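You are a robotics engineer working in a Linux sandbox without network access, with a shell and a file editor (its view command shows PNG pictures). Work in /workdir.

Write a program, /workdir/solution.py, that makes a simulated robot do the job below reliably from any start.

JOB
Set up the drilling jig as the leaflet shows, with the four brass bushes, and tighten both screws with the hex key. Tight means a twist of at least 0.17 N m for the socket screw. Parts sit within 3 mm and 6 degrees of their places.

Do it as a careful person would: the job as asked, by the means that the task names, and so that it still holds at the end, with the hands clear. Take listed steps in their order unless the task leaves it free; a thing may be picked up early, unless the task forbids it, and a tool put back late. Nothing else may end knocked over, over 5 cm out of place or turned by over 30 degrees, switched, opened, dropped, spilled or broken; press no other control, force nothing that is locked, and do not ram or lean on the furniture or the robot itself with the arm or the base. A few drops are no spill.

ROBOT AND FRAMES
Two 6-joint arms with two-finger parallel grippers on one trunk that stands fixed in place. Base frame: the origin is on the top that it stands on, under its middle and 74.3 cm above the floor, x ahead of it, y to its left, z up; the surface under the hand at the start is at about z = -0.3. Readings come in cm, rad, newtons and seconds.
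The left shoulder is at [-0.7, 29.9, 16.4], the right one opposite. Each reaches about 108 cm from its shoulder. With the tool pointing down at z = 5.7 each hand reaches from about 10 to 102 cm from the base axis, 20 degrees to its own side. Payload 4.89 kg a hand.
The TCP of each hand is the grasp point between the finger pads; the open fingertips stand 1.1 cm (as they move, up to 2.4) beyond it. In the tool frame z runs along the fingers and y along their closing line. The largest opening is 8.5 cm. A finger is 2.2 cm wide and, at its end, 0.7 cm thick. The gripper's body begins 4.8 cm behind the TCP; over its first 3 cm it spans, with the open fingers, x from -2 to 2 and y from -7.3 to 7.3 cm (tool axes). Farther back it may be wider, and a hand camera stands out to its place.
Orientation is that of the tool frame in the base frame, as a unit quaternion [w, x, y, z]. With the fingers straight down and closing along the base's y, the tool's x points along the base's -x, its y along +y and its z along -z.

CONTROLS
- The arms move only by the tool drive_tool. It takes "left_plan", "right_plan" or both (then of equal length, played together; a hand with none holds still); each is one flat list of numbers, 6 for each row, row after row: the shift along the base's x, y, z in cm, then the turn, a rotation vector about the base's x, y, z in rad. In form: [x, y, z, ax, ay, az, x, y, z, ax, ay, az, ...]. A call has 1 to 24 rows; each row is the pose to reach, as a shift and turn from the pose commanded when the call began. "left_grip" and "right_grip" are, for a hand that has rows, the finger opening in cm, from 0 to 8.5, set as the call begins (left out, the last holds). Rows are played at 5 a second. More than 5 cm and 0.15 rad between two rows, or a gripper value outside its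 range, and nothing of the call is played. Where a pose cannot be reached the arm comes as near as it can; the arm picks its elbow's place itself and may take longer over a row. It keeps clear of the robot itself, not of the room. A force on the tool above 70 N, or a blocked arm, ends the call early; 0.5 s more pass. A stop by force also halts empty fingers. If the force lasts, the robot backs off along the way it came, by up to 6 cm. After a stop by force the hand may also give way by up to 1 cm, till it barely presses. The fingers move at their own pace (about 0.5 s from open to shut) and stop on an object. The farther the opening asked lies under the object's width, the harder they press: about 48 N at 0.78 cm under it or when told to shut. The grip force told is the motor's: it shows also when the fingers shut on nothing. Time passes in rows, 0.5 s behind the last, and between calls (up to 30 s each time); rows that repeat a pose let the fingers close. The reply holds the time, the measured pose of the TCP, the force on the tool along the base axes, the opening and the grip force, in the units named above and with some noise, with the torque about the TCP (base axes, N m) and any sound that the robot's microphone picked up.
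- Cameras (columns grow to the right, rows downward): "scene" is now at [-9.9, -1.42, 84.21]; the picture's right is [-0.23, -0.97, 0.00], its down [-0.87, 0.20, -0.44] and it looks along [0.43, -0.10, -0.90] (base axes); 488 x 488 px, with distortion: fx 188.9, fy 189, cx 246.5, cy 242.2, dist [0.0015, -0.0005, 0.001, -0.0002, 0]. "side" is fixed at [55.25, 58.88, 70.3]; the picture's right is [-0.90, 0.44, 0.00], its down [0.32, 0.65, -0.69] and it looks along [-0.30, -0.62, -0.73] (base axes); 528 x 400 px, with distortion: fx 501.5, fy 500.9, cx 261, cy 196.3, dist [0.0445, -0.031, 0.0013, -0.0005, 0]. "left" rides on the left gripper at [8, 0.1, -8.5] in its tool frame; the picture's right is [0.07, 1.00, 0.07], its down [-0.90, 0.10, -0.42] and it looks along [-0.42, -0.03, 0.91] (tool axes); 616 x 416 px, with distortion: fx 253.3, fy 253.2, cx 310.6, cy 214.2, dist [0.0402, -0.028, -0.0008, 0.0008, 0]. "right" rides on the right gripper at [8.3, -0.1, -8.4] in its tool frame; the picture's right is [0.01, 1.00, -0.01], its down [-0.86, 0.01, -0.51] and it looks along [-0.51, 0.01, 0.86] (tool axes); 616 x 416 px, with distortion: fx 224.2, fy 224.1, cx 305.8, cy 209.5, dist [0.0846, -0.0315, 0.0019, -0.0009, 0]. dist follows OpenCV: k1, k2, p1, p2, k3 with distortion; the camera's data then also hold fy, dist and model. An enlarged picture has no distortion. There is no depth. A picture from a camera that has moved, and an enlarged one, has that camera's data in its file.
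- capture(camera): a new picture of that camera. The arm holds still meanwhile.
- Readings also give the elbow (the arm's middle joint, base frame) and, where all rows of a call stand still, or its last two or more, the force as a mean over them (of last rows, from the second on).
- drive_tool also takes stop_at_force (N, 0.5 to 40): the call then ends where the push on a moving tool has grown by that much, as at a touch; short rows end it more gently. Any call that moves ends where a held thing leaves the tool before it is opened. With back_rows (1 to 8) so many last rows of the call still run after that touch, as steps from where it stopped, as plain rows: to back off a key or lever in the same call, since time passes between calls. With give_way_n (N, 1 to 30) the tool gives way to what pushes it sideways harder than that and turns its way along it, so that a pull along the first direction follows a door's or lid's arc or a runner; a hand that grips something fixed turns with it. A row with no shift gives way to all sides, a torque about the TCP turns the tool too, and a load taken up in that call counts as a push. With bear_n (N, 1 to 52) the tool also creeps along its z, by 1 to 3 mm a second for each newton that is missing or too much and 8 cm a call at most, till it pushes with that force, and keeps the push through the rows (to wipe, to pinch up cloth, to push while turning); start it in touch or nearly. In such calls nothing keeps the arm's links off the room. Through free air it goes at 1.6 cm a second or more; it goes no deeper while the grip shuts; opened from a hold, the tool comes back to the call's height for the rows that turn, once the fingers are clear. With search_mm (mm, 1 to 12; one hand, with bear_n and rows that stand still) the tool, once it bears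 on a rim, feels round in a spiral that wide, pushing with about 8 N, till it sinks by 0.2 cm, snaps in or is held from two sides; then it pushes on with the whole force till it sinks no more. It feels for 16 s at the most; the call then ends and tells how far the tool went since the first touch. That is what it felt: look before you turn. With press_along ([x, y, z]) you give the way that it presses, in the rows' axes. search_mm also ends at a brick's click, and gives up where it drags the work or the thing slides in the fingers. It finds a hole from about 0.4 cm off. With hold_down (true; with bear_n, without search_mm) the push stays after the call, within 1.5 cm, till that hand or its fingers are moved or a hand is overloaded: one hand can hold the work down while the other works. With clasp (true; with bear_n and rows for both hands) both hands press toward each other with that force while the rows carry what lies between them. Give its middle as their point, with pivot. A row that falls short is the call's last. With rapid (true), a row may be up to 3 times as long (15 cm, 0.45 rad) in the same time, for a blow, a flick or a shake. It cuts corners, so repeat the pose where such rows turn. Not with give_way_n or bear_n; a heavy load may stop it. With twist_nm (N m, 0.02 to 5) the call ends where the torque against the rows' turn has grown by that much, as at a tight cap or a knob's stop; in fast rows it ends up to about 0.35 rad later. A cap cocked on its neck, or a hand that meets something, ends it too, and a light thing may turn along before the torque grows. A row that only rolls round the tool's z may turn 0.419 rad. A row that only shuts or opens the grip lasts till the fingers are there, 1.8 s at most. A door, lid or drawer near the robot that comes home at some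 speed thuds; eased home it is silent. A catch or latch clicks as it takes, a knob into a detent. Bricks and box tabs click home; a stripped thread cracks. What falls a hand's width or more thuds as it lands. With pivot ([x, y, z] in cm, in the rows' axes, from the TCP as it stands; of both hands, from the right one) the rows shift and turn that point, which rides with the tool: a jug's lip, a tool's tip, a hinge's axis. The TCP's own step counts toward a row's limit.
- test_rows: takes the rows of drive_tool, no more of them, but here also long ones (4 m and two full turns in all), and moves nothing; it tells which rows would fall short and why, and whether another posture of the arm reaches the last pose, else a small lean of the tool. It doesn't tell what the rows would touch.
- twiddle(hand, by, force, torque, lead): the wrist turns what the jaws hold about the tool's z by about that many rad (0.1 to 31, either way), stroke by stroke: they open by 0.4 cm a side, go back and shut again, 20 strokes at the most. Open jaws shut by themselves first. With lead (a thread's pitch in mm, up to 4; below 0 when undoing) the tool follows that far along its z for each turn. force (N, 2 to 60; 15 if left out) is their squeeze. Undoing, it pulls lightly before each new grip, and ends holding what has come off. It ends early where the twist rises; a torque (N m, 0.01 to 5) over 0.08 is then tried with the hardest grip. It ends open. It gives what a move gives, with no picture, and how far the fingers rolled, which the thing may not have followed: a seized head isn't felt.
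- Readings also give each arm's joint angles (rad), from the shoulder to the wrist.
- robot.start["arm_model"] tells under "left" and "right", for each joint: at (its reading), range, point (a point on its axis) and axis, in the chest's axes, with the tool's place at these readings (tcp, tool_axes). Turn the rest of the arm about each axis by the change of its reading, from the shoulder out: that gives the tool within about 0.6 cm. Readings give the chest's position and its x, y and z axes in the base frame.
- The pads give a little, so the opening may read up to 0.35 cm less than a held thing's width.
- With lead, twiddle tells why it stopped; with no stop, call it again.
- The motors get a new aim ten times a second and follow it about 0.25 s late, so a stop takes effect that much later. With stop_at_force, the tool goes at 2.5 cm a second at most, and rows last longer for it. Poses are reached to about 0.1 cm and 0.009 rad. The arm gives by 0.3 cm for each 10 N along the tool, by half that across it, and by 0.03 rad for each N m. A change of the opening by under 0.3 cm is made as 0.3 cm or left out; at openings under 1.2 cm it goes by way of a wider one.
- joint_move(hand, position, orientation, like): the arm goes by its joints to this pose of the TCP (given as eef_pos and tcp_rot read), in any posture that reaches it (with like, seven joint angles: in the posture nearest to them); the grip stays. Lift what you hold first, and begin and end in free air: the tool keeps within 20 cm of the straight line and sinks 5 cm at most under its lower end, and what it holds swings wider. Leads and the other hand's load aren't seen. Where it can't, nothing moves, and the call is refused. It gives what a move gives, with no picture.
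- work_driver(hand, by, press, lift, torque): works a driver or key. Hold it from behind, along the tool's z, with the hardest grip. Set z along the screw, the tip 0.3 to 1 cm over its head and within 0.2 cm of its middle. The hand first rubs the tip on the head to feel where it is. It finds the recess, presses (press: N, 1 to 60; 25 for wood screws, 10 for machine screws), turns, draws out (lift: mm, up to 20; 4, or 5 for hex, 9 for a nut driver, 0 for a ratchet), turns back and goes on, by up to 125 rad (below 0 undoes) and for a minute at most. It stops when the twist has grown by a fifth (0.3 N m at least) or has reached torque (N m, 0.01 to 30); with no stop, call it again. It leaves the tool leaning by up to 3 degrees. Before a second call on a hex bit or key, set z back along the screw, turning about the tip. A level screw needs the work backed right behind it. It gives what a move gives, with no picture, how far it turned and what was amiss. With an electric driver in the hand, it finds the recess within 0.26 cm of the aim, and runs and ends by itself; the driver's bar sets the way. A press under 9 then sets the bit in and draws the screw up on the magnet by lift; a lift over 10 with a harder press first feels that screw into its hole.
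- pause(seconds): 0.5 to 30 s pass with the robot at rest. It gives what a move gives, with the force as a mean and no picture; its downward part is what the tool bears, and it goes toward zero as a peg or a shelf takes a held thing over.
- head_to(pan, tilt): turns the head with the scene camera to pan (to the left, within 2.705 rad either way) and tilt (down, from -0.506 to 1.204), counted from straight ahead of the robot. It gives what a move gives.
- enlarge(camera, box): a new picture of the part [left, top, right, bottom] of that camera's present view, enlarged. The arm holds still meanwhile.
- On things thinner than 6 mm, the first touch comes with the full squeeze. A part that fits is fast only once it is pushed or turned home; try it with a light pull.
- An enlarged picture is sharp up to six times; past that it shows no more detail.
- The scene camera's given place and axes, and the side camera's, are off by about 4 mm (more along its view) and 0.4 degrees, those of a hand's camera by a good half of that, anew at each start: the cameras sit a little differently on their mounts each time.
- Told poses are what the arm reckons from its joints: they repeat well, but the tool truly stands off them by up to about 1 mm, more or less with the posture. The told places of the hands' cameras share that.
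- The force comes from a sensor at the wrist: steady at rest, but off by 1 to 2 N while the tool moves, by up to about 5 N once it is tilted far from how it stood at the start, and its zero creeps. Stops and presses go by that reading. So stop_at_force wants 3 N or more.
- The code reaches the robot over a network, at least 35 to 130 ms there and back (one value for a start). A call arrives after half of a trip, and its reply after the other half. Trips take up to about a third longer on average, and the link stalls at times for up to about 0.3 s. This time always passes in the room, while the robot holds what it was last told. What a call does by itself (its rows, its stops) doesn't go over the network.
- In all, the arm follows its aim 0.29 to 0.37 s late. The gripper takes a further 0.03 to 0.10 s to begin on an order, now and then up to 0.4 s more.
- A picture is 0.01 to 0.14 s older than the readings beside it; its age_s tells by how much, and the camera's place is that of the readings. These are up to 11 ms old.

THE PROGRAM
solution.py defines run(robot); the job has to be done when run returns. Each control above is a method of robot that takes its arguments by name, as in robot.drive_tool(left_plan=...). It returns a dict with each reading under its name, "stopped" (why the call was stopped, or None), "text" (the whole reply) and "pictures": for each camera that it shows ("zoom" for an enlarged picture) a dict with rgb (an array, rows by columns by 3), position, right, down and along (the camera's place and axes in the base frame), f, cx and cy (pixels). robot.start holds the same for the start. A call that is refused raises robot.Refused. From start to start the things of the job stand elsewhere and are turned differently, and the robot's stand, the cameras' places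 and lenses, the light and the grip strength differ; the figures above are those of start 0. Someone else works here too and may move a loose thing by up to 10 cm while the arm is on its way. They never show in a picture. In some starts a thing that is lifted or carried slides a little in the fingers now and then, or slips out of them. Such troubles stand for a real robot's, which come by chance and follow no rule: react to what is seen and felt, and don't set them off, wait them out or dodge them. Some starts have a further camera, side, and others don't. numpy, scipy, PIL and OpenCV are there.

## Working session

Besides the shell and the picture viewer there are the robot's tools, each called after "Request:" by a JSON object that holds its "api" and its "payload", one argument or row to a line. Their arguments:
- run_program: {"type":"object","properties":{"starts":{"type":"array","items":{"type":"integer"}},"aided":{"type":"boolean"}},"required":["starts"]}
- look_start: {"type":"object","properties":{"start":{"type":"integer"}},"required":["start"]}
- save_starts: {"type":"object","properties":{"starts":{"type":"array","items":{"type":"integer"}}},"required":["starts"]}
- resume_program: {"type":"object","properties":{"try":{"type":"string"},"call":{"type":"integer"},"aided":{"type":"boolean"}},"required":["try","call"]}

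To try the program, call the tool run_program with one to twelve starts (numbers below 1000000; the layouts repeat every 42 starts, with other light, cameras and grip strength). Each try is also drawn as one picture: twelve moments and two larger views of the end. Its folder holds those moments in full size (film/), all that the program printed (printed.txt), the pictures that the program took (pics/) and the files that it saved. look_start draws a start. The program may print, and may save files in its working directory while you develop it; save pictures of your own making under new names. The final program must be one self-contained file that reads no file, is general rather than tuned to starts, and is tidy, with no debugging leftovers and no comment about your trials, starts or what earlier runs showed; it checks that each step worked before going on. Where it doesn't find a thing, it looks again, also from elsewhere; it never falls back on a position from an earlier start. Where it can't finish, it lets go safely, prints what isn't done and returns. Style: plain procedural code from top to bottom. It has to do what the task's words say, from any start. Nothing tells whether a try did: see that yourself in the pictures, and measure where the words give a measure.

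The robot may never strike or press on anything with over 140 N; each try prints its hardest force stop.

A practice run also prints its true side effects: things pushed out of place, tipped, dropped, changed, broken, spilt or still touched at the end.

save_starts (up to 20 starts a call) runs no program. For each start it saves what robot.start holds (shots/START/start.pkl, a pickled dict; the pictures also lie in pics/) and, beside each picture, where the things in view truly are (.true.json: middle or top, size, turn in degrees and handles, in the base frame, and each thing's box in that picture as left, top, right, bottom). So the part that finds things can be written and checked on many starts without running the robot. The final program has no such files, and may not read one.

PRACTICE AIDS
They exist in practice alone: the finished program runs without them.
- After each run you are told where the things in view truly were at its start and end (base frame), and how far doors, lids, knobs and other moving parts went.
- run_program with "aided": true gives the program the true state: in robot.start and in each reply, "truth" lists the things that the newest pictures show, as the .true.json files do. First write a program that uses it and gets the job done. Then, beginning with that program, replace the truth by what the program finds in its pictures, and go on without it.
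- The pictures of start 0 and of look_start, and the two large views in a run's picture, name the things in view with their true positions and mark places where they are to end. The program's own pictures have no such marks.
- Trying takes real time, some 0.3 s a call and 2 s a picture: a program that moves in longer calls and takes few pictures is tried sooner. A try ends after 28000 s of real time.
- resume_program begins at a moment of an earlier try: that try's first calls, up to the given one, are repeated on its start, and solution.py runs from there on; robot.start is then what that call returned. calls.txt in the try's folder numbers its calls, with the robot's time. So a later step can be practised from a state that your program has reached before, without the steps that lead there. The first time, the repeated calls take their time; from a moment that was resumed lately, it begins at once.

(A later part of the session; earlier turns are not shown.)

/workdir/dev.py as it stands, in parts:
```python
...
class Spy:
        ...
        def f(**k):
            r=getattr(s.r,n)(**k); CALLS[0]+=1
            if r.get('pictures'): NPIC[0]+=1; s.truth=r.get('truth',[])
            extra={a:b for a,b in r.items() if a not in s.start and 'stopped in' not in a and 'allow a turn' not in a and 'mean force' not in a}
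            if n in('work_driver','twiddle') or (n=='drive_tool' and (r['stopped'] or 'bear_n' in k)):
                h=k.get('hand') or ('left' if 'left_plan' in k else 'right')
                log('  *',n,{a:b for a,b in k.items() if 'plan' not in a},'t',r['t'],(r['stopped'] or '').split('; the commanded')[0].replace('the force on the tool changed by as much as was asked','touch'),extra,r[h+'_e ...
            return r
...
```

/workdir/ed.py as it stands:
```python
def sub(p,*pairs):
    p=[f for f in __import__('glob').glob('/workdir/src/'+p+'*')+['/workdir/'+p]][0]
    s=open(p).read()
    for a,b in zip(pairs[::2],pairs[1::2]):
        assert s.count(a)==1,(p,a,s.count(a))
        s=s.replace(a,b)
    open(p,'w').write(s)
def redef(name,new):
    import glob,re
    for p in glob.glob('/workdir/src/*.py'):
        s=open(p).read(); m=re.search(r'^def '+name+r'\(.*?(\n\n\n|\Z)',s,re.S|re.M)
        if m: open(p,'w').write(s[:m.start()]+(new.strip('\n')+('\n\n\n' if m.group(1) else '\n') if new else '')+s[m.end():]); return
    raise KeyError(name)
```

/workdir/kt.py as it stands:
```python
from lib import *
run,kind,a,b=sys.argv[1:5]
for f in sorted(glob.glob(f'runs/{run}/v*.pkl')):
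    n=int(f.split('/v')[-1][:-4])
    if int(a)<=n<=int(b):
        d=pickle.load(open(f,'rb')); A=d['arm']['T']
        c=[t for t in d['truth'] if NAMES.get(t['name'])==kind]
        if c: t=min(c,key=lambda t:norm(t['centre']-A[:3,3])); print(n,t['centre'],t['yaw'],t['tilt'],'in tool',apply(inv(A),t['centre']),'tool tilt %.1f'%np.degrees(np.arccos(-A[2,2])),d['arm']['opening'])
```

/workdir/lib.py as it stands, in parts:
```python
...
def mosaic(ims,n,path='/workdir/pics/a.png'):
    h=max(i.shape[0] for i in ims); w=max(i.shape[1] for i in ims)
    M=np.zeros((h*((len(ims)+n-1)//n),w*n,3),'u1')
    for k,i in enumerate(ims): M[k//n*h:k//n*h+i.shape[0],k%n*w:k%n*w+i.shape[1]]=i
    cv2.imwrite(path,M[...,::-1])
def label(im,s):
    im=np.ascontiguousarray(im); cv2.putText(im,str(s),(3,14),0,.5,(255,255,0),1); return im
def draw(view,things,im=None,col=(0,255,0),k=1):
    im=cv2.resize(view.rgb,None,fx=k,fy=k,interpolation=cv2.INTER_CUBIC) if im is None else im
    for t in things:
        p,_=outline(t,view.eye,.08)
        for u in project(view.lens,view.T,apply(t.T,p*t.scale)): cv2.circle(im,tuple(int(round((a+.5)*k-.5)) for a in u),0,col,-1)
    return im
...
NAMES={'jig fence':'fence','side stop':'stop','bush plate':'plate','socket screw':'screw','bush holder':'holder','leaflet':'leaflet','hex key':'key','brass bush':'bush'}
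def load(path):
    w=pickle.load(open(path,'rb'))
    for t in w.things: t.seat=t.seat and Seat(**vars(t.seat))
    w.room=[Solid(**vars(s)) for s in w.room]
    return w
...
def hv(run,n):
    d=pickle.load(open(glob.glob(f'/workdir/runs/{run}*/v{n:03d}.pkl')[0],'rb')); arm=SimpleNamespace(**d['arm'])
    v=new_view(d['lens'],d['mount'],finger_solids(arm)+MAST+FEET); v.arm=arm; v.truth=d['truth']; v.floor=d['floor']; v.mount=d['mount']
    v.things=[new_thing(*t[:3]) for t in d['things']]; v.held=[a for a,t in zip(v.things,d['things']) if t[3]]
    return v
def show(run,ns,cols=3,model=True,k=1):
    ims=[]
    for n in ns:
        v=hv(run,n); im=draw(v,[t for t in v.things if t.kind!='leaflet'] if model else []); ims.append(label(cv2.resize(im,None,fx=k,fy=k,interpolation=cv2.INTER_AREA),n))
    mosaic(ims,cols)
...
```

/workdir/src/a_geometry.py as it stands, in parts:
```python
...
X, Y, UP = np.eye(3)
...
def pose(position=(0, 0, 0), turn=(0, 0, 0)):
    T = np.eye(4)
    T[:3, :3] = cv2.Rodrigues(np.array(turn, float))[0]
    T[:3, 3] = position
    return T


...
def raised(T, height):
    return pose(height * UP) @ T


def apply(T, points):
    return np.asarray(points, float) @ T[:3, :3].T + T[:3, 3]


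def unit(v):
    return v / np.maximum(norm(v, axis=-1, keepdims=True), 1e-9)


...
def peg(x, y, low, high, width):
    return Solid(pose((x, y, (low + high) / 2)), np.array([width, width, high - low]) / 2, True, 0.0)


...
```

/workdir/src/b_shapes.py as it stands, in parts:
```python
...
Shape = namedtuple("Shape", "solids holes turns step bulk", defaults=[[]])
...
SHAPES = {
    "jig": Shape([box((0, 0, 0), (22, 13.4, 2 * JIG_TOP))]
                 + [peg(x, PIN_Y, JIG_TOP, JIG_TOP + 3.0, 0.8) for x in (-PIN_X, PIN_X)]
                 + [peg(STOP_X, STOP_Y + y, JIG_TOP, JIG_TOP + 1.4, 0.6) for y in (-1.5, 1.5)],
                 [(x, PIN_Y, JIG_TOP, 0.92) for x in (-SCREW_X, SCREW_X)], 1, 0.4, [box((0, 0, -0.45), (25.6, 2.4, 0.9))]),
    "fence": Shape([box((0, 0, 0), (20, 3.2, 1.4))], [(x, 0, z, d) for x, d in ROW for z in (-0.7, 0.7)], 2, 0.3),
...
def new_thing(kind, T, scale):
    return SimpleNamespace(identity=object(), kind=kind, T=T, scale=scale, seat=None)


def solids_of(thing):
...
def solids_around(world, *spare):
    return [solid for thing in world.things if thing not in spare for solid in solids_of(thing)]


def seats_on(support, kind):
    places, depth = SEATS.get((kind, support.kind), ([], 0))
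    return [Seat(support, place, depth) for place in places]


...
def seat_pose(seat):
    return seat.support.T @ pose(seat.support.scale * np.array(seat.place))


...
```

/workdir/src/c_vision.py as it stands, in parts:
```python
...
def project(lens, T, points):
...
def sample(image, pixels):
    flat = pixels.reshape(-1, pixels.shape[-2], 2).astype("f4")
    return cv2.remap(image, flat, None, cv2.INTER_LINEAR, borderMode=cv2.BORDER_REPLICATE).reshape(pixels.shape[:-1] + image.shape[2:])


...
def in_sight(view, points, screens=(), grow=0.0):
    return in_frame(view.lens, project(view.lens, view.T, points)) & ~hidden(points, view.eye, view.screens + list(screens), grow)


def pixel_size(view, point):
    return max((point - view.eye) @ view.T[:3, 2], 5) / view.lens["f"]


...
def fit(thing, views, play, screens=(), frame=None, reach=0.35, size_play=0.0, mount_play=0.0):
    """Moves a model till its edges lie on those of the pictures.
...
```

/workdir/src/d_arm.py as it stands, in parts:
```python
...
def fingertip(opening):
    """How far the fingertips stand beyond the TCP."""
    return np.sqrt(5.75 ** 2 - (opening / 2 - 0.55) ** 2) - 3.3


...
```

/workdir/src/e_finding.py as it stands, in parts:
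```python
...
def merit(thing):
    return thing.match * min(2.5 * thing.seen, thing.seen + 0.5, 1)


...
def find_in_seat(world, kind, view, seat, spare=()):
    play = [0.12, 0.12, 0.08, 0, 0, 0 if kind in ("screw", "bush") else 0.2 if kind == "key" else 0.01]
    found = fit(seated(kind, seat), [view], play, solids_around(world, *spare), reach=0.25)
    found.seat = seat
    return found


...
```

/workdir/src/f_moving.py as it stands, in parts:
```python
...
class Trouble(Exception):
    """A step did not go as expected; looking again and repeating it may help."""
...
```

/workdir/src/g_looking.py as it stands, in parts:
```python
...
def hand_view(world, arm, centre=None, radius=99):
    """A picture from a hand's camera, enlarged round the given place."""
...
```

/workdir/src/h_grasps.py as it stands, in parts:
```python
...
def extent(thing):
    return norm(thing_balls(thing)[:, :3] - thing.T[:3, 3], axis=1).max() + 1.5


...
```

```bash
cd /workdir && python3 kt.py 036_start12 screw 176 260; python3 -c "
from lib import *
print([int(f[-7:-4]) for f in sorted(glob.glob('runs/036_start12/v*.pkl')) if len(f.split('/')[-1])==8 and 176<int(f[-7:-4])<260])
show('036_start12',[187,190,203,208,213,220],3,False,.7)"
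```

```text
179 [20.4, 10.4, 4.0] -114.0 85 in tool [ 1.02 -0.02  2.81] tool tilt 25.8 1.27
184 [34.8, -2.2, 10.0] 12.0 9 in tool [ 1.   -0.03  2.89] tool tilt 50.3 1.27
187 [34.9, -2.0, 7.5] 12.0 8 in tool [ 1.03 -0.04  2.9 ] tool tilt 51.3 1.27
190 [34.9, -2.0, 6.4] 12.0 9 in tool [ 1.04 -0.    2.86] tool tilt 50.2 1.27
203 [35.4, -2.9, 4.4] 30.0 86 in tool [ 2.99 -0.4   8.07] tool tilt 50.8 2.0
207 [35.4, -2.9, 4.4] 30.0 86 in tool [ 0.96  1.97 20.69] tool tilt 32.6 2.0
208 [35.4, -2.9, 4.4] 30.0 86 in tool [ 0.96  1.97 20.69] tool tilt 32.6 2.0
212 [35.4, -2.9, 4.4] 30.0 86 in tool [ 0.99  0.05 10.39] tool tilt 42.9 2.73
213 [35.4, -2.9, 4.4] 30.0 86 in tool [ 0.99  0.05 10.39] tool tilt 42.9 2.73
219 [35.4, -2.9, 4.4] 30.0 86 in tool [-4.59  9.1  20.71] tool tilt 22.6 2.73
220 [35.4, -2.9, 4.4] 30.0 86 in tool [-4.59  9.1  20.71] tool tilt 22.6 2.73
225 [20.4, -10.4, 0.0] 124.0 84 in tool [-13.06  14.12  15.34] tool tilt 27.7 2.73
226 [20.4, -10.4, 0.0] 124.0 84 in tool [-13.06  14.12  15.34] tool tilt 27.7 2.73
229 [35.4, -2.9, 4.4] 30.0 86 in tool [-12.71  31.2   20.11] tool tilt 13.0 2.73
230 [35.4, -2.9, 4.4] 30.0 86 in tool [-12.71  31.2   20.11] tool tilt 13.0 2.73
234 [35.4, -2.9, 4.4] 30.0 86 in tool [ 9.42 -1.76 15.24] tool tilt 44.2 2.73
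235 [35.4, -2.9, 4.4] 30.0 86 in tool [ 9.42 -1.76 15.24] tool tilt 44.2 2.73
239 [35.4, -2.9, 4.4] 30.0 86 in tool [-1.46 10.29 13.38] tool tilt 38.7 2.73
240 [35.4, -2.9, 4.4] 30.0 86 in tool [-1.46 10.29 13.38] tool tilt 38.7 2.73
244 [35.4, -2.9, 4.4] 30.0 86 in tool [-5.03  9.59 13.63] tool tilt 31.2 2.73
245 [35.4, -2.9, 4.4] 30.0 86 in tool [-5.03  9.59 13.63] tool tilt 31.2 2.73
249 [35.4, -2.9, 4.4] 30.0 86 in tool [-14.14 -18.33  21.61] tool tilt 22.8 2.73
256 [20.4, -10.4, 0.0] 124.0 84 in tool [-4.11 -8.6  27.6 ] tool tilt 15.2 2.73
257 [20.4, -10.4, 0.0] 124.0 84 in tool [-4.11 -8.6  27.6 ] tool tilt 15.2 2.73
[179, 184, 187, 190, 203, 207, 208, 212, 213, 219, 220, 225, 226, 229, 230, 234, 235, 239, 240, 244, 245, 249, 256, 257]
```

View /workdir/pics/a.png

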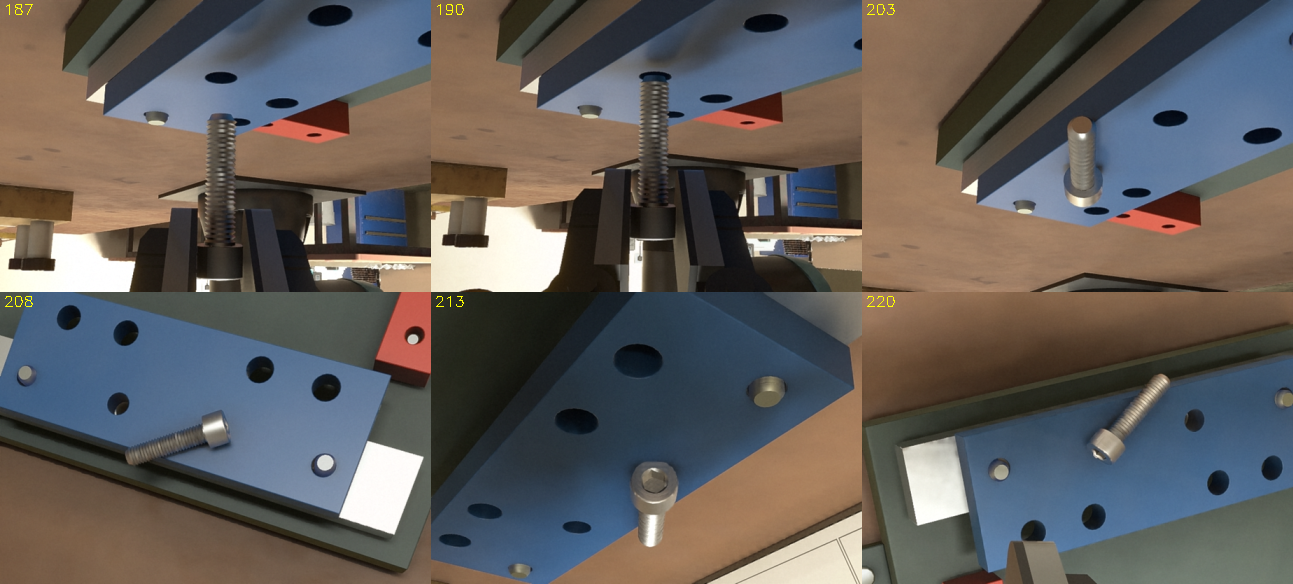

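```bash
cd /workdir && cat > t.py <<'E'
from lib import *
import random
from multiprocessing import Pool
fs=[f for r in ('031','032','033','034','035','036') for f in glob.glob(f'runs/{r}*/v*.pkl')]
def one(f):
    d=pickle.load(open(f,'rb'))
    P=[t for t in d['truth'] if t['name']=='bush plate' and t['centre'][2]-d['floor']>3 and t['centre'][2]-d['floor']<4.5]
    if not P or any(t[3] and t[0]=='plate' for t in d['things']): return []
    run,n=f.split('/')[1],int(f.split('/v')[-1][:-4]); v=hv(run,n); out=[]
    pl=[t for t in v.things if t.kind=='plate']
    if not pl: return []
    w=SimpleNamespace(things=[t for t in v.things if t.kind!='screw' or t in v.held])
    for s in seats_on(pl[0],'screw'):
        p=seat_pose(s)[:3,3]
        if not in_sight(v,p+np.array([[1,0,2],[-1,0,2],[0,1,2],[0,-1,2.]]),solids_around(w)).all() or pixel_size(v,p)>.05: continue
        S=[t for t in v.truth if t['name']=='socket screw' and norm(t['centre']-p)<3.5]
        cls='empty' if not S else 'seated' if norm(S[0]['centre']-p)<.8 else 'lying' if S[0]['tilt']>60 else 'held'
        th=find_in_seat(w,'screw',v,s)
        a=np.linspace(0,2*np.pi,36,endpoint=False)
        ring=th.T[:3,3]+np.c_[1.3*np.cos(a),1.3*np.sin(a),0*a+.9]*th.scale
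        vis=in_sight(v,ring+.05*UP,solids_around(w,pl[0])+solids_of(th),.15)
        c=sample(v.tone,project(v.lens,v.T,ring))[vis]; b=np.sort(c[:,2]-c[:,0])
        top=sample(v.tone,project(v.lens,v.T,th.T[:3,3]+np.c_[.47*np.cos(a),.47*np.sin(a),0*a+2.1]*th.scale)); top=np.median(top[:,2]-top[:,0])
        if len(b)>5: out.append((cls,run,n,[merit(th),np.median(b),b[1],top,(b[1]-top)/(np.median(b)-top),unit(v.eye-p)[2],S[0]['centre'][2]-p[2] if S else 0]))
    return out
R=sum(Pool(os.cpu_count()).map(one,fs),[])
pickle.dump(R,open('/tmp/R.pkl','wb'))
for nm in ('empty','seated','lying'):
    a=np.array([r[3] for r in R if r[0]==nm]); print(nm,len(a)); print(np.percentile(a,[0,2,10,50,90,98,100],axis=0))
for r in R:
    if r[0]=='lying': print(r[1],r[2],np.array(r[3]))
E
time python3 t.py
```

```text
empty 48
[[  0.01   0.13   0.03  -0.39  -7.2    0.3    0.  ]
 [  0.01   0.14   0.04  -0.35  -3.82   0.35   0.  ]
 [  0.04   0.21   0.06  -0.17  -0.84   0.4    0.  ]
 [  0.11   0.43   0.3    0.38   0.87   0.49   0.  ]
 [  0.25   0.58   0.52   0.6    9.     0.83   0.  ]
 [  0.28   0.63   0.6    0.61  44.85   0.95   0.  ]
 [  0.29   0.7    0.65   0.62 108.45   0.98   0.  ]]
seated 471
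[[ 0.2   0.16 -0.13 -0.26 -0.09  0.3  -0.41]
 [ 0.33  0.21  0.14 -0.22  0.57  0.37 -0.39]
 [ 0.57  0.3   0.24 -0.16  0.73  0.8  -0.38]
 [ 0.69  0.42  0.32 -0.07  0.84  0.94 -0.13]
 [ 0.79  0.53  0.45  0.02  0.93  0.99  0.02]
 [ 0.87  0.63  0.58  0.08  0.95  0.99  0.05]
 [ 0.93  0.71  0.68  0.24  0.98  1.    0.08]]
lying 81
[[ 0.02  0.19 -0.24 -0.16 -8.26  0.42  1.25]
 [ 0.08  0.2  -0.23 -0.15 -4.61  0.49  1.25]
 [ 0.16  0.31 -0.22 -0.11 -3.62  0.91  1.37]
 [ 0.24  0.36 -0.19  0.19 -2.08  0.95  3.09]
 [ 0.37  0.41 -0.02  0.26 -0.01  0.95  3.11]
 [ 0.42  0.42  0.38  0.44  2.26  0.96  3.12]
 [ 0.45  0.47  0.38  0.53  2.75  0.96  3.12]]
036_start12 423 [ 0.24  0.35 -0.22  0.16 -2.08  0.95  3.05]
036_start12 348 [ 0.45  0.32 -0.13 -0.12 -0.03  0.95  1.45]
036_start12 680 [ 0.23  0.41 -0.21  0.22 -2.26  0.95  3.1 ]
036_start12 367 [ 0.15  0.32 -0.12 -0.11 -0.04  0.95  1.36]
036_start12 786 [ 0.26  0.34 -0.2   0.16 -2.02  0.92  3.1 ]
036_start12 637 [ 0.2   0.39 -0.17  0.24 -2.86  0.95  3.06]
036_start12 631 [ 0.2   0.39 -0.21  0.24 -3.03  0.95  3.06]
036_start12 671 [ 0.36  0.34 -0.04  0.15 -0.99  0.92  3.1 ]
036_start12 457 [ 0.29  0.34 -0.17  0.16 -1.92  0.91  3.05]
036_start12 677 [ 0.2   0.4  -0.22  0.19 -2.05  0.96  3.1 ]
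036_start12 315 [ 0.3   0.21 -0.13 -0.09 -0.13  0.9   1.43]
036_start12 648 [0.32 0.33 0.23 0.17 0.38 0.93 3.09]
036_start12 956 [ 0.2   0.42 -0.23  0.19 -1.84  0.95  3.12]
036_start12 660 [ 0.24  0.41 -0.23  0.22 -2.33  0.95  3.09]
036_start12 845 [ 0.23  0.39 -0.21  0.25 -3.21  0.95  3.11]
036_start12 220 [ 0.43  0.35 -0.16 -0.15 -0.01  0.88  1.37]
036_start12 220 [0.08 0.41 0.38 0.44 2.09 0.83 1.37]
036_start12 318 [ 0.29  0.22 -0.11 -0.1  -0.03  0.91  1.43]
036_start12 1040 [ 0.26  0.34 -0.23  0.22 -3.9   0.92  3.1 ]
036_start12 953 [ 0.24  0.41 -0.22  0.24 -2.76  0.95  3.12]
036_start12 683 [ 0.19  0.41 -0.23  0.21 -2.16  0.96  3.1 ]
036_start12 950 [ 0.25  0.39 -0.17  0.25 -2.9   0.95  3.12]
036_start12 996 [ 0.21  0.39 -0.19  0.23 -2.7   0.95  3.12]
036_start12 213 [ 0.3   0.36  0.32 -0.16  0.93  0.56  1.37]
036_start12 213 [0.1  0.47 0.38 0.53 2.75 0.48 1.37]
036_start12 370 [ 0.26  0.31 -0.13 -0.09 -0.08  0.95  1.36]
036_start12 463 [ 0.26  0.37 -0.2   0.26 -4.27  0.95  3.05]
036_start12 870 [ 0.28  0.39 -0.2   0.27 -3.99  0.95  3.09]
036_start12 862 [0.39 0.19 0.12 0.08 0.32 0.91 3.09]
036_start12 440 [ 0.29  0.37 -0.19  0.14 -1.44  0.95  3.06]
036_start12 203 [ 0.35  0.19 -0.13  0.14 -5.09  0.42  1.37]
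036_start12 203 [ 0.02  0.37  0.34  0.37 -8.26  0.51  1.37]
036_start12 509 [ 0.34  0.39 -0.21  0.25 -3.51  0.95  3.07]
036_start12 486 [ 0.38  0.39 -0.2   0.28 -4.29  0.95  3.05]
036_start12 695 [ 0.25  0.33 -0.19  0.15 -1.78  0.92  3.1 ]
036_start12 891 [ 0.12  0.34 -0.1   0.18 -1.83  0.93  3.11]
036_start12 876 [ 0.23  0.39 -0.18  0.26 -3.61  0.95  3.09]
036_start12 1002 [ 0.17  0.4  -0.19  0.23 -2.45  0.95  3.12]
036_start12 990 [ 0.24  0.34 -0.04  0.16 -1.07  0.92  3.12]
036_start12 768 [ 0.22  0.41 -0.19  0.24 -2.48  0.95  3.11]
036_start12 420 [ 0.25  0.31 -0.24  0.06 -1.18  0.95  3.05]
036_start12 973 [ 0.31  0.4  -0.2   0.24 -2.89  0.95  3.09]
036_start12 657 [ 0.19  0.41 -0.22  0.23 -2.48  0.95  3.09]
036_start12 873 [ 0.16  0.4  -0.17  0.18 -1.64  0.95  3.09]
036_start12 512 [ 0.23  0.33 -0.21  0.19 -2.87  0.95  3.07]
036_start12 999 [ 0.15  0.4  -0.21  0.27 -3.62  0.95  3.12]
036_start12 1022 [ 0.15  0.41 -0.22  0.24 -2.8   0.95  3.1 ]
036_start12 888 [ 0.3   0.33 -0.21  0.13 -1.7   0.93  3.11]
036_start12 1013 [ 0.26  0.34 -0.02  0.17 -1.19  0.91  3.1 ]
036_start12 489 [ 0.23  0.33 -0.22  0.21 -3.41  0.95  3.05]
036_start12 851 [ 0.19  0.4  -0.21  0.28 -4.03  0.95  3.11]
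036_start12 694 [ 0.33  0.32 -0.19  0.16 -2.19  0.92  3.1 ]
036_start12 443 [ 0.24  0.32 -0.23  0.06 -1.09  0.95  3.06]
036_start12 395 [ 0.42  0.31 -0.12 -0.14  0.05  0.95  1.25]
036_start12 765 [ 0.23  0.38 -0.2   0.22 -2.75  0.95  3.11]
036_start12 492 [ 0.25  0.36 -0.22  0.21 -2.91  0.95  3.05]
036_start12 306 [ 0.35  0.21  0.19 -0.08  0.93  0.95  1.38]
036_start12 967 [ 0.28  0.34 -0.05  0.18 -1.46  0.92  3.09]
036_start12 446 [ 0.26  0.36 -0.2   0.   -0.57  0.95  3.06]
036_start12 373 [ 0.27  0.32 -0.12 -0.08 -0.11  0.95  1.36]
036_start12 208 [ 0.25  0.27 -0.09 -0.01 -0.28  0.95  1.37]
036_start12 208 [0.08 0.42 0.38 0.45 2.52 0.92 1.37]
036_start12 417 [ 0.24  0.37 -0.18  0.25 -3.77  0.95  3.05]
036_start12 771 [ 0.22  0.4  -0.21  0.26 -3.29  0.95  3.11]
036_start12 398 [ 0.41  0.32 -0.14 -0.13 -0.02  0.95  1.25]
036_start12 654 [ 0.2   0.41 -0.19  0.13 -1.19  0.95  3.09]
036_start12 1025 [ 0.21  0.4  -0.18  0.24 -2.67  0.95  3.1 ]
036_start12 503 [ 0.37  0.34 -0.19  0.18 -2.34  0.91  3.07]
036_start12 466 [ 0.24  0.33 -0.23  0.2  -3.38  0.95  3.05]
036_start12 698 [ 0.21  0.33 -0.12  0.18 -2.15  0.92  3.1 ]
036_start12 342 [ 0.38  0.36 -0.14 -0.12 -0.06  0.95  1.45]
036_start12 848 [ 0.24  0.4  -0.22  0.24 -2.96  0.95  3.11]
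036_start12 392 [ 0.26  0.32 -0.13 -0.12 -0.04  0.95  1.25]
036_start12 634 [ 0.2   0.39 -0.22  0.1  -1.1   0.95  3.06]
036_start12 469 [ 0.22  0.38 -0.22  0.22 -2.69  0.95  3.05]
036_start12 345 [ 0.4   0.31 -0.13 -0.12 -0.02  0.95  1.45]
036_start12 887 [ 0.32  0.33 -0.15  0.15 -1.56  0.93  3.11]
036_start12 1019 [ 0.28  0.41 -0.23  0.12 -1.24  0.95  3.1 ]
036_start12 976 [ 0.24  0.4  -0.21  0.26 -3.43  0.95  3.09]
036_start12 979 [ 0.2   0.41 -0.22  0.21 -2.15  0.95  3.09]
036_start12 515 [ 0.23  0.36 -0.22  0.21 -2.86  0.95  3.07]
real	0m26.448s
user	0m40.708s
sys	0m6.012s
```

```bash
cd /workdir && cat > t.py <<'E'
from lib import *
kind=sys.argv[1]
for run in sorted(glob.glob('runs/03[1-6]*')):
    prior=None; out=[]
    for n in sorted(int(f.split('/v')[-1][:-4]) for f in glob.glob(run+'/v*.pkl')):
        d=pickle.load(open(f'{run}/v{n:03d}.pkl','rb')); A=d['arm']['T']
        h=[t for t in d['things'] if t[3] and t[0]==kind]
        if not h:
            if out: print(run[5:],' | '.join([out[0]]+out[-1:]))
            prior=None; out=[]; continue
        if prior is None: prior=inv(A)@h[0][1]
        c=[t for t in d['truth'] if NAMES.get(t['name'])==kind]
        if not c: continue
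        t=min(c,key=lambda t:norm(t['centre']-A[:3,3]))
        P=A@prior; tl=lambda T:np.degrees(np.arccos(np.clip(T[2,2],-1,1)))
        out.append(f"{n} prior err {(t['centre']-P[:3,3])@A[:3,:3]} est err {(t['centre']-h[0][1][:3,3])@A[:3,:3]} tilt T{t['tilt']} P{tl(P):.0f} E{tl(h[0][1]):.0f}".replace('  ',' '))
E
python3 t.py screw | sed 's/0\././g; s/  */ /g; s/ err//g'
```

```text
031_start1 219 prior [ .14 . -.09] est [ .14 . -.09] tilt T85 P84 E84 | 219 prior [ .14 . -.09] est [ .14 . -.09] tilt T85 P84 E84
031_start1 241 prior [.03 .01 .01] est [.03 .01 .01] tilt T85 P84 E84 | 258 prior [ .2 -.01 -.03] est [ .22 -.06 .03] tilt T4 P5 E0
031_start1 279 prior [.02 .03 .04] est [.02 .03 .04] tilt T84 P84 E84 | 290 prior [.04 .09 .06] est [ .1 . -.04] tilt T3 P4 E0
031_start2 201 prior [-.8 .08 -.06] est [-.8 .08 -.06] tilt T84 P84 E84 | 201 prior [-.8 .08 -.06] est [-.8 .08 -.06] tilt T84 P84 E84
031_start2 237 prior [.02 .09 .16] est [.02 .09 .16] tilt T85 P84 E84 | 248 prior [.03 .05 .24] est [.03 .02 .15] tilt T1 P1 E0
031_start3 201 prior [-.02 .03 -. ] est [-.02 .03 -. ] tilt T85 P85 E85 | 212 prior [-.03 -.02 .01] est [ .21 .05 -.21] tilt T10 P10 E0
031_start3 237 prior [.09 .01 .05] est [.09 .01 .05] tilt T85 P84 E84 | 237 prior [.09 .01 .05] est [.09 .01 .05] tilt T85 P84 E84
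031_start3 257 prior [ .01 -.01 .06] est [ .01 -.01 .06] tilt T84 P84 E84 | 268 prior [ .05 . -.06] est [ .08 -. -.11] tilt T2 P1 E0
031_start4 207 prior [ .05 .04 -.01] est [ .05 .04 -.01] tilt T85 P84 E84 | 218 prior [-.04 -. -.01] est [-.12 -.09 .17] tilt T1 P1 E0
031_start4 237 prior [.22 .05 .03] est [.22 .05 .03] tilt T85 P84 E84 | 248 prior [ .25 -.02 .03] est [ .15 -.03 -.1 ] tilt T6 P6 E0
036_start11 207 prior [ .01 -.01 .11] est [ .01 -.01 .11] tilt T84 P84 E84 | 218 prior [ .05 -.09 .06] est [ .06 -.06 .04] tilt T2 P2 E0
036_start11 239 prior [ .02 -.08 .12] est [ .02 -.08 .12] tilt T84 P84 E84 | 250 prior [-.02 .05 .05] est [-.01 .04 .06] tilt T0 P0 E0
036_start12 152 prior [-.03 .04 -.04] est [-.03 .04 -.04] tilt T84 P84 E84 | 152 prior [-.03 .04 -.04] est [-.03 .04 -.04] tilt T84 P84 E84
036_start12 179 prior [-.02 -. -.06] est [-.02 -. -.06] tilt T85 P84 E84 | 190 prior [ .01 .02 -.02] est [ .54 -.01 -.61] tilt T9 P8 E0
036_start12 301 prior [-.51 -.07 .27] est [-.51 -.07 .27] tilt T85 P84 E84 | 318 prior [-.43 -.06 .22] est [ .11 -.06 -.19] tilt T1 P1 E0
036_start13 203 prior [-.03 -.04 -.01] est [-.03 -.04 -.01] tilt T84 P84 E84 | 214 prior [-.09 -.04 .02] est [-.32 -.03 .39] tilt T1 P0 E0
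036_start13 266 prior [ .03 -.01 -.06] est [ .03 -.01 -.06] tilt T84 P84 E84 | 290 prior [-.01 .06 -.01] est [ .34 -.02 -.4 ] tilt T0 P1 E0
036_start2 276 prior [-.02 -.12 .06] est [-.02 -.12 .06] tilt T85 P84 E84 | 289 prior [ .03 -.04 -.01] est [-.21 .05 .27] tilt T1 P1 E0
036_start5 188 prior [-.02 .02 -.02] est [-.02 .02 -.02] tilt T84 P84 E84 | 199 prior [.02 .01 . ] est [ .11 -. -.22] tilt T0 P1 E0
036_start6 154 prior [-.06 -.07 .1 ] est [-.06 -.07 .1 ] tilt T84 P84 E84 | 165 prior [-.12 .05 .04] est [-.19 -.01 .23] tilt T1 P1 E0
036_start6 188 prior [ .03 -.02 -.01] est [ .03 -.02 -.01] tilt T84 P84 E84 | 199 prior [-.13 -.05 .01] est [ . -.11 .02] tilt T0 P2 E0
036_start7 256 prior [ .14 -.02 .1 ] est [ .14 -.02 .1 ] tilt T85 P84 E84 | 267 prior [.13 .06 .13] est [.03 .02 .11] tilt T1 P1 E0
036_start7 290 prior [ .01 -.07 .04] est [ .01 -.07 .04] tilt T84 P84 E84 | 290 prior [ .01 -.07 .04] est [ .01 -.07 .04] tilt T84 P84 E84
036_start9 193 prior [-.04 -.07 .01] est [-.04 -.07 .01] tilt T84 P84 E84 | 193 prior [-.04 -.07 .01] est [-.04 -.07 .01] tilt T84 P84 E84
036_start9 213 prior [ .03 .06 -.03] est [ .03 .06 -.03] tilt T85 P84 E84 | 224 prior [-. .03 -.07] est [ .3 -.03 -.39] tilt T2 P1 E0
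036_start9 247 prior [ .01 -.01 -.03] est [ .01 -.01 -.03] tilt T84 P84 E84 | 284 prior [ .04 . -.02] est [ .47 -.01 -.48] tilt T4 P1 E0
036_start9 315 prior [ .18 -.11 -.43] est [ .18 -.11 -.43] tilt T85 P84 E84 | 315 prior [ .18 -.11 -.43] est [ .18 -.11 -.43] tilt T85 P84 E84
036_start9 333 prior [ .2 .01 -.18] est [ .2 .01 -.18] tilt T84 P84 E84 | 344 prior [ .15 .06 -.17] est [ .08 -.03 -.05] tilt T4 P4 E0
```

```bash
cd /workdir && cat > held.py <<'E'
from lib import *
def held_views(kind,pat='runs/03[1-6]*'):
    out=[]
    for run in sorted(glob.glob(pat)):
        prior=None
        for n in sorted(int(f.split('/v')[-1][:-4]) for f in glob.glob(run+'/v*.pkl')):
            d=pickle.load(open(f'{run}/v{n:03d}.pkl','rb')); A=d['arm']['T']
            h=[t for t in d['things'] if t[3] and t[0]==kind]
            if not h: prior=None; continue
            if prior is None: prior=inv(A)@h[0][1]; out.append([])
            c=[t for t in d['truth'] if NAMES.get(t['name'])==kind]
            if not c: continue
            t=min(c,key=lambda t:norm(t['centre']-A[:3,3]))
            out[-1].append(SimpleNamespace(run=run[5:],n=n,prior=prior,true=apply(inv(A),t['centre']),scale=h[0][2],tilt=t['tilt']))
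    return [o for o in out if o]
E
sed -i "s#glob.glob(f'/workdir/runs/{run}\*/v{n:03d}.pkl')\[0\]#sorted(glob.glob(f'/workdir/runs/{run}*/v{n:03d}.pkl'))[0]#" lib.py
cat > t.py <<'E'
from held import *
H=held_views('screw'); pickle.dump(H,open('/tmp/H.pkl','wb'))
ims=[]
for seq in [H[i] for i in (13,15,16,17,24,25)]:
  for e in (seq[0],seq[-1]):
    v=hv(e.run,e.n); t=new_thing('screw',v.arm.T@e.prior,e.scale)
    im=draw(v,[t],k=2); c=(project(v.lens,v.T,t.T[:3,3])*2).astype(int)
    ims.append(label(im[max(c[1]-280,0):c[1]+280,c[0]-110:c[0]+110].copy(),f'{e.run[9:]} {e.n}'))
mosaic(ims,6)
E
python3 t.py
```

```text
(no output)
```

View /workdir/pics/a.png

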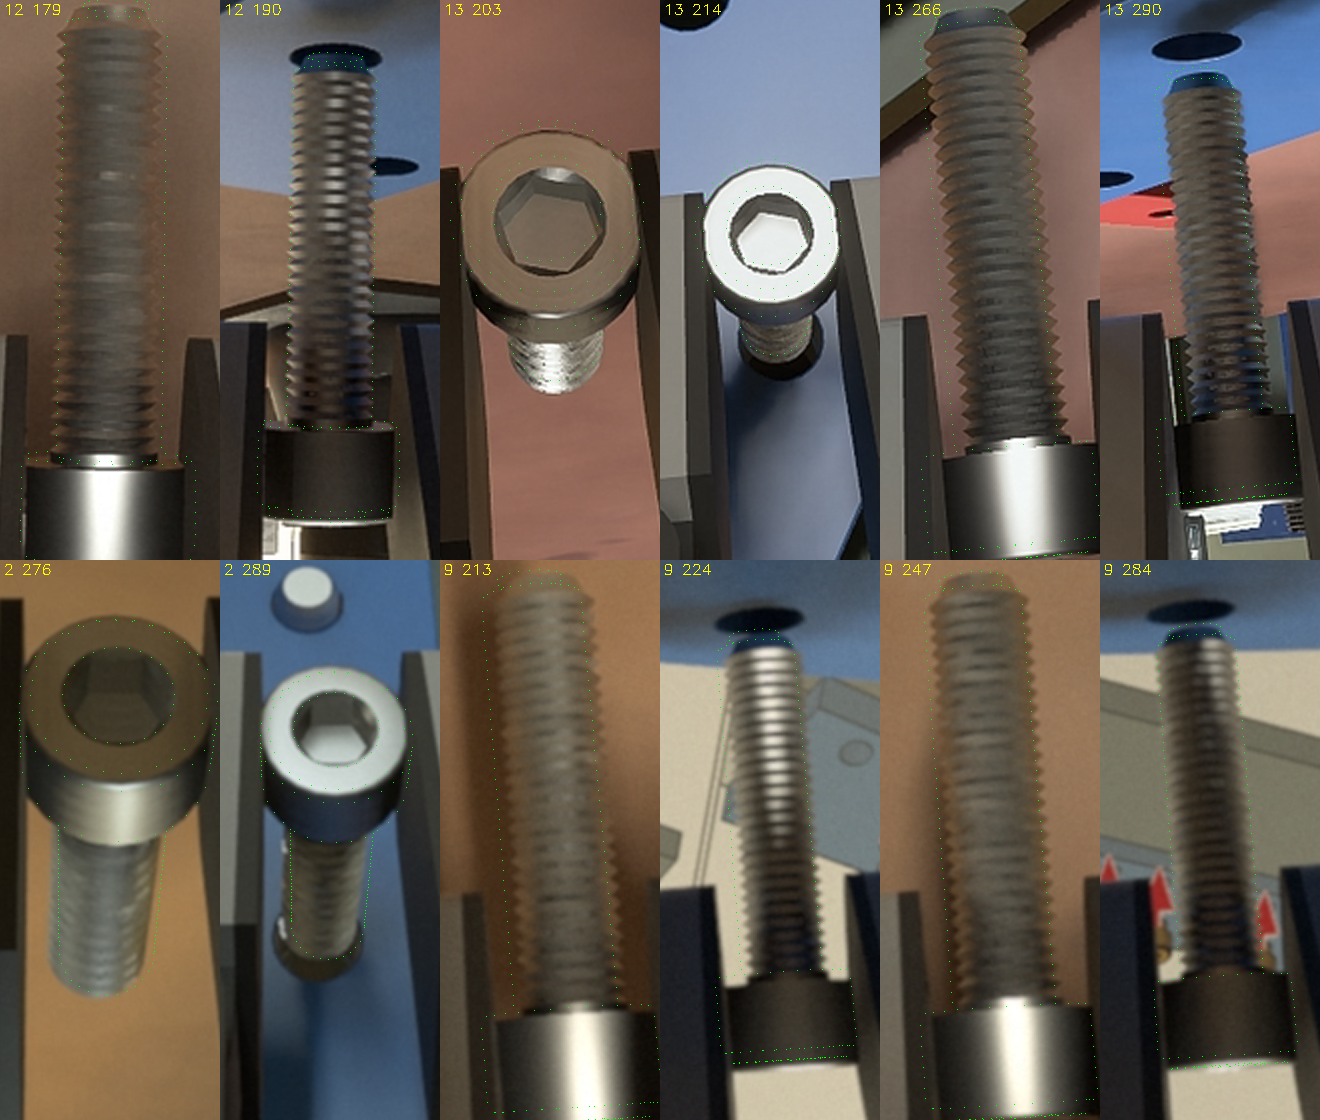

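```bash
cd /workdir && cat > t.py <<'E'
from held import *
H=pickle.load(open('/tmp/H.pkl','rb'))
V=[(e,hv(e.run,e.n)) for seq in H for e in seq[:4] if norm(seq[0].true-seq[0].prior[:3,3])<.3]
for sh,hd,top in ((.78,1.29,2.1),(.74,1.29,2.1),(.71,1.29,2.1),(.71,1.3,2.1),(.68,1.3,2.1)):
    SHAPES['screw']=Shape([peg(0, 0, 1.3, top-.1, hd), peg(0, 0, -1.95, 1.3, sh)], [(0, 0, -2.1, 0.52), (0, 0, top, 0.72), (0, 0, top, 1.14)], 1, 0.15)
    R={0:[],1:[]}
    for e,v in V:
        t=new_thing('screw',v.arm.T@e.prior,e.scale)
        frame=v.arm.T@pose((fingertip(v.arm.opening)-.5)*UP)
        f=fit(t,[v],[.2,.05,.2,.01,.003,.01],[],frame,reach=.25)
        ray=unit(t.T[:3,3]-v.eye); d=f.T[:3,3]-apply(v.arm.T,e.true)
        R[int(abs(ray@t.T[:3,2])<.6)].append((d@ray,f.match))
    for k in R: a=np.array(R[k]); print(sh,hd,top,'AB'[k],len(a),np.percentile(a[:,0],[0,10,50,90,100]),np.percentile(a[:,1],[0,10,50]))
E
python3 t.py
```

```text
0.78 1.29 2.1 A 18 [-0.35 -0.32 -0.19 -0.05  0.18] [0.35 0.58 0.71]
0.78 1.29 2.1 B 67 [-0.26 -0.08  0.08  0.25  0.44] [0.35 0.42 0.55]
0.74 1.29 2.1 A 18 [-0.43 -0.4  -0.2  -0.08  0.18] [0.29 0.55 0.66]
0.74 1.29 2.1 B 67 [-0.32 -0.09  0.03  0.2   0.41] [0.35 0.45 0.56]
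0.71 1.29 2.1 A 18 [-0.43 -0.43 -0.22 -0.13  0.18] [0.32 0.54 0.66]
0.71 1.29 2.1 B 67 [-0.35 -0.14  0.01  0.18  0.41] [0.36 0.44 0.54]
0.71 1.3 2.1 A 18 [-0.47 -0.43 -0.2  -0.11  0.18] [0.32 0.54 0.63]
0.71 1.3 2.1 B 67 [-0.35 -0.14  0.01  0.19  0.41] [0.35 0.44 0.54]
0.68 1.3 2.1 A 18 [-0.45 -0.42 -0.22 -0.07  0.18] [0.31 0.5  0.61]
0.68 1.3 2.1 B 67 [-0.37 -0.13 -0.    0.2   0.44] [0.37 0.42 0.53]
```

```bash
cd /workdir && python3 - <<'E'
from ed import *
redef('measure_grip','''
def measure_grip(world, arm, view=None):
    """Sees how the thing lies in the fingers. For the slender screw and key, one camera shows little more than a slide."""
    thing = arm.held
    if arm.opening < 0.3:
        raise Trouble(f"the {thing.kind} is not in the fingers")
    view = view or hand_view(world, arm, thing.T[:3, 3], extent(thing))
    frame = arm.T @ pose((fingertip(arm.opening) - 0.5) * UP)
    play, turns = [0.1, 0.05, 0.1, 0.01, 0.05, 0.01], (0, 0.12, -0.12, 0.25, -0.25)
    if thing.kind == "key":
        play, turns = [0, 0.02, 0.2, 0.005, 0, 0], [0]
    elif thing.kind == "screw":
        x, _, z = apply(inv(frame), view.eye)
        frame, play, turns = frame @ pose(turn=np.arctan(x / z) * Y), [0.06, 0.05, 0, 0.01, 0.003, 0.01], [0]
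    best = None
    for turn, slide in itertools.product(turns, (0, 0.35, 0.7, 1.05, -0.35)):
        guess = new_thing(thing.kind, raised(frame @ pose(turn=turn * Y) @ inv(frame) @ thing.T, -slide), thing.scale)
        found = fit(guess, [view], play, solids_around(world, thing), frame, reach=0.25)
        if not best or found.match > best.match + 0.07:
            best = found
        if best.match > (0.65 if thing.kind == "screw" else 0.82):
            break
    if best.match < 0.3:
        raise Trouble(f"the {thing.kind} lies badly in the fingers")
    thing.T, arm.grip = best.T, inv(arm.T) @ best.T
    return best
''')
E
cat > t.py <<'E'
from held import *
kind=sys.argv[1]
for seq in held_views(kind):
    grip=seq[0].prior; out=[]
    for e in seq[:5]:
        v=hv(e.run,e.n); arm=v.arm; arm.held=v.held[0]; arm.grip=grip; arm.held.T=arm.T@grip
        if 'dist' in v.lens: continue
        try: b=measure_grip(SimpleNamespace(things=v.things),arm,v)
        except Trouble: out.append('T'); continue
        grip=arm.grip; out.append('%.2f(%.2f)'%(norm(e.true-grip[:3,3]),b.match)); worst=norm(e.true-grip[:3,3])
    if worst>.2 or 'T' in out or norm(e.true-e.prior[:3,3])>.2: print(e.run,e.n,'prior %.2f'%norm(e.true-e.prior[:3,3]),*out)
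E
for k in screw bush stop; do echo $k; python3 t.py $k | sed 's/0\././g'; done
```

```text
screw
031_start1 255 prior .24 .05(.52) .18(.50) .17(.57) .18(.57) .23(.56)
031_start2 201 prior .81 .81(.43)
031_start2 248 prior .25 .12(.73) .21(.65) .17(.66) .20(.70)
031_start4 248 prior .25 .12(.38) .10(.43) .11(.56) .14(.53)
036_start12 190 prior .03 .05(.42) .04(.40) .03(.50) 1.09(.44)
036_start12 315 prior .54 .64(.64) .22(.65) .25(.62) .28(.64) .28(.59)
036_start13 214 prior .10 .08(.56) .43(.72) .39(.71) .41(.75)
036_start2 289 prior .05 .10(.59) .04(.62) .34(.63) .28(.69)
036_start9 315 prior .48 .47(.49)
036_start9 344 prior .23 .27(.54) .21(.41) .29(.40) .23(.47)
bush
036_start9 524 prior .27 .08(.81) .10(.82) .11(.83) .11(.89)
stop
031_start1 155 prior .22 .08(.88) .09(.88) .09(.88) .07(.87)
031_start2 141 prior .29 .19(.90) .22(.91) .20(.91) .21(.95)
031_start3 143 prior .11 .28(.85) .22(.85) .19(.91) .24(.88)
036_start11 128 prior .15 .21(.89) .16(.97) .20(.98) .21(.99)
036_start12 94 prior .21 .12(.91) .11(.87) .13(.86) .14(.95)
036_start2 143 prior .20 .22(.83) .21(.90) .16(.95) .17(.93)
```

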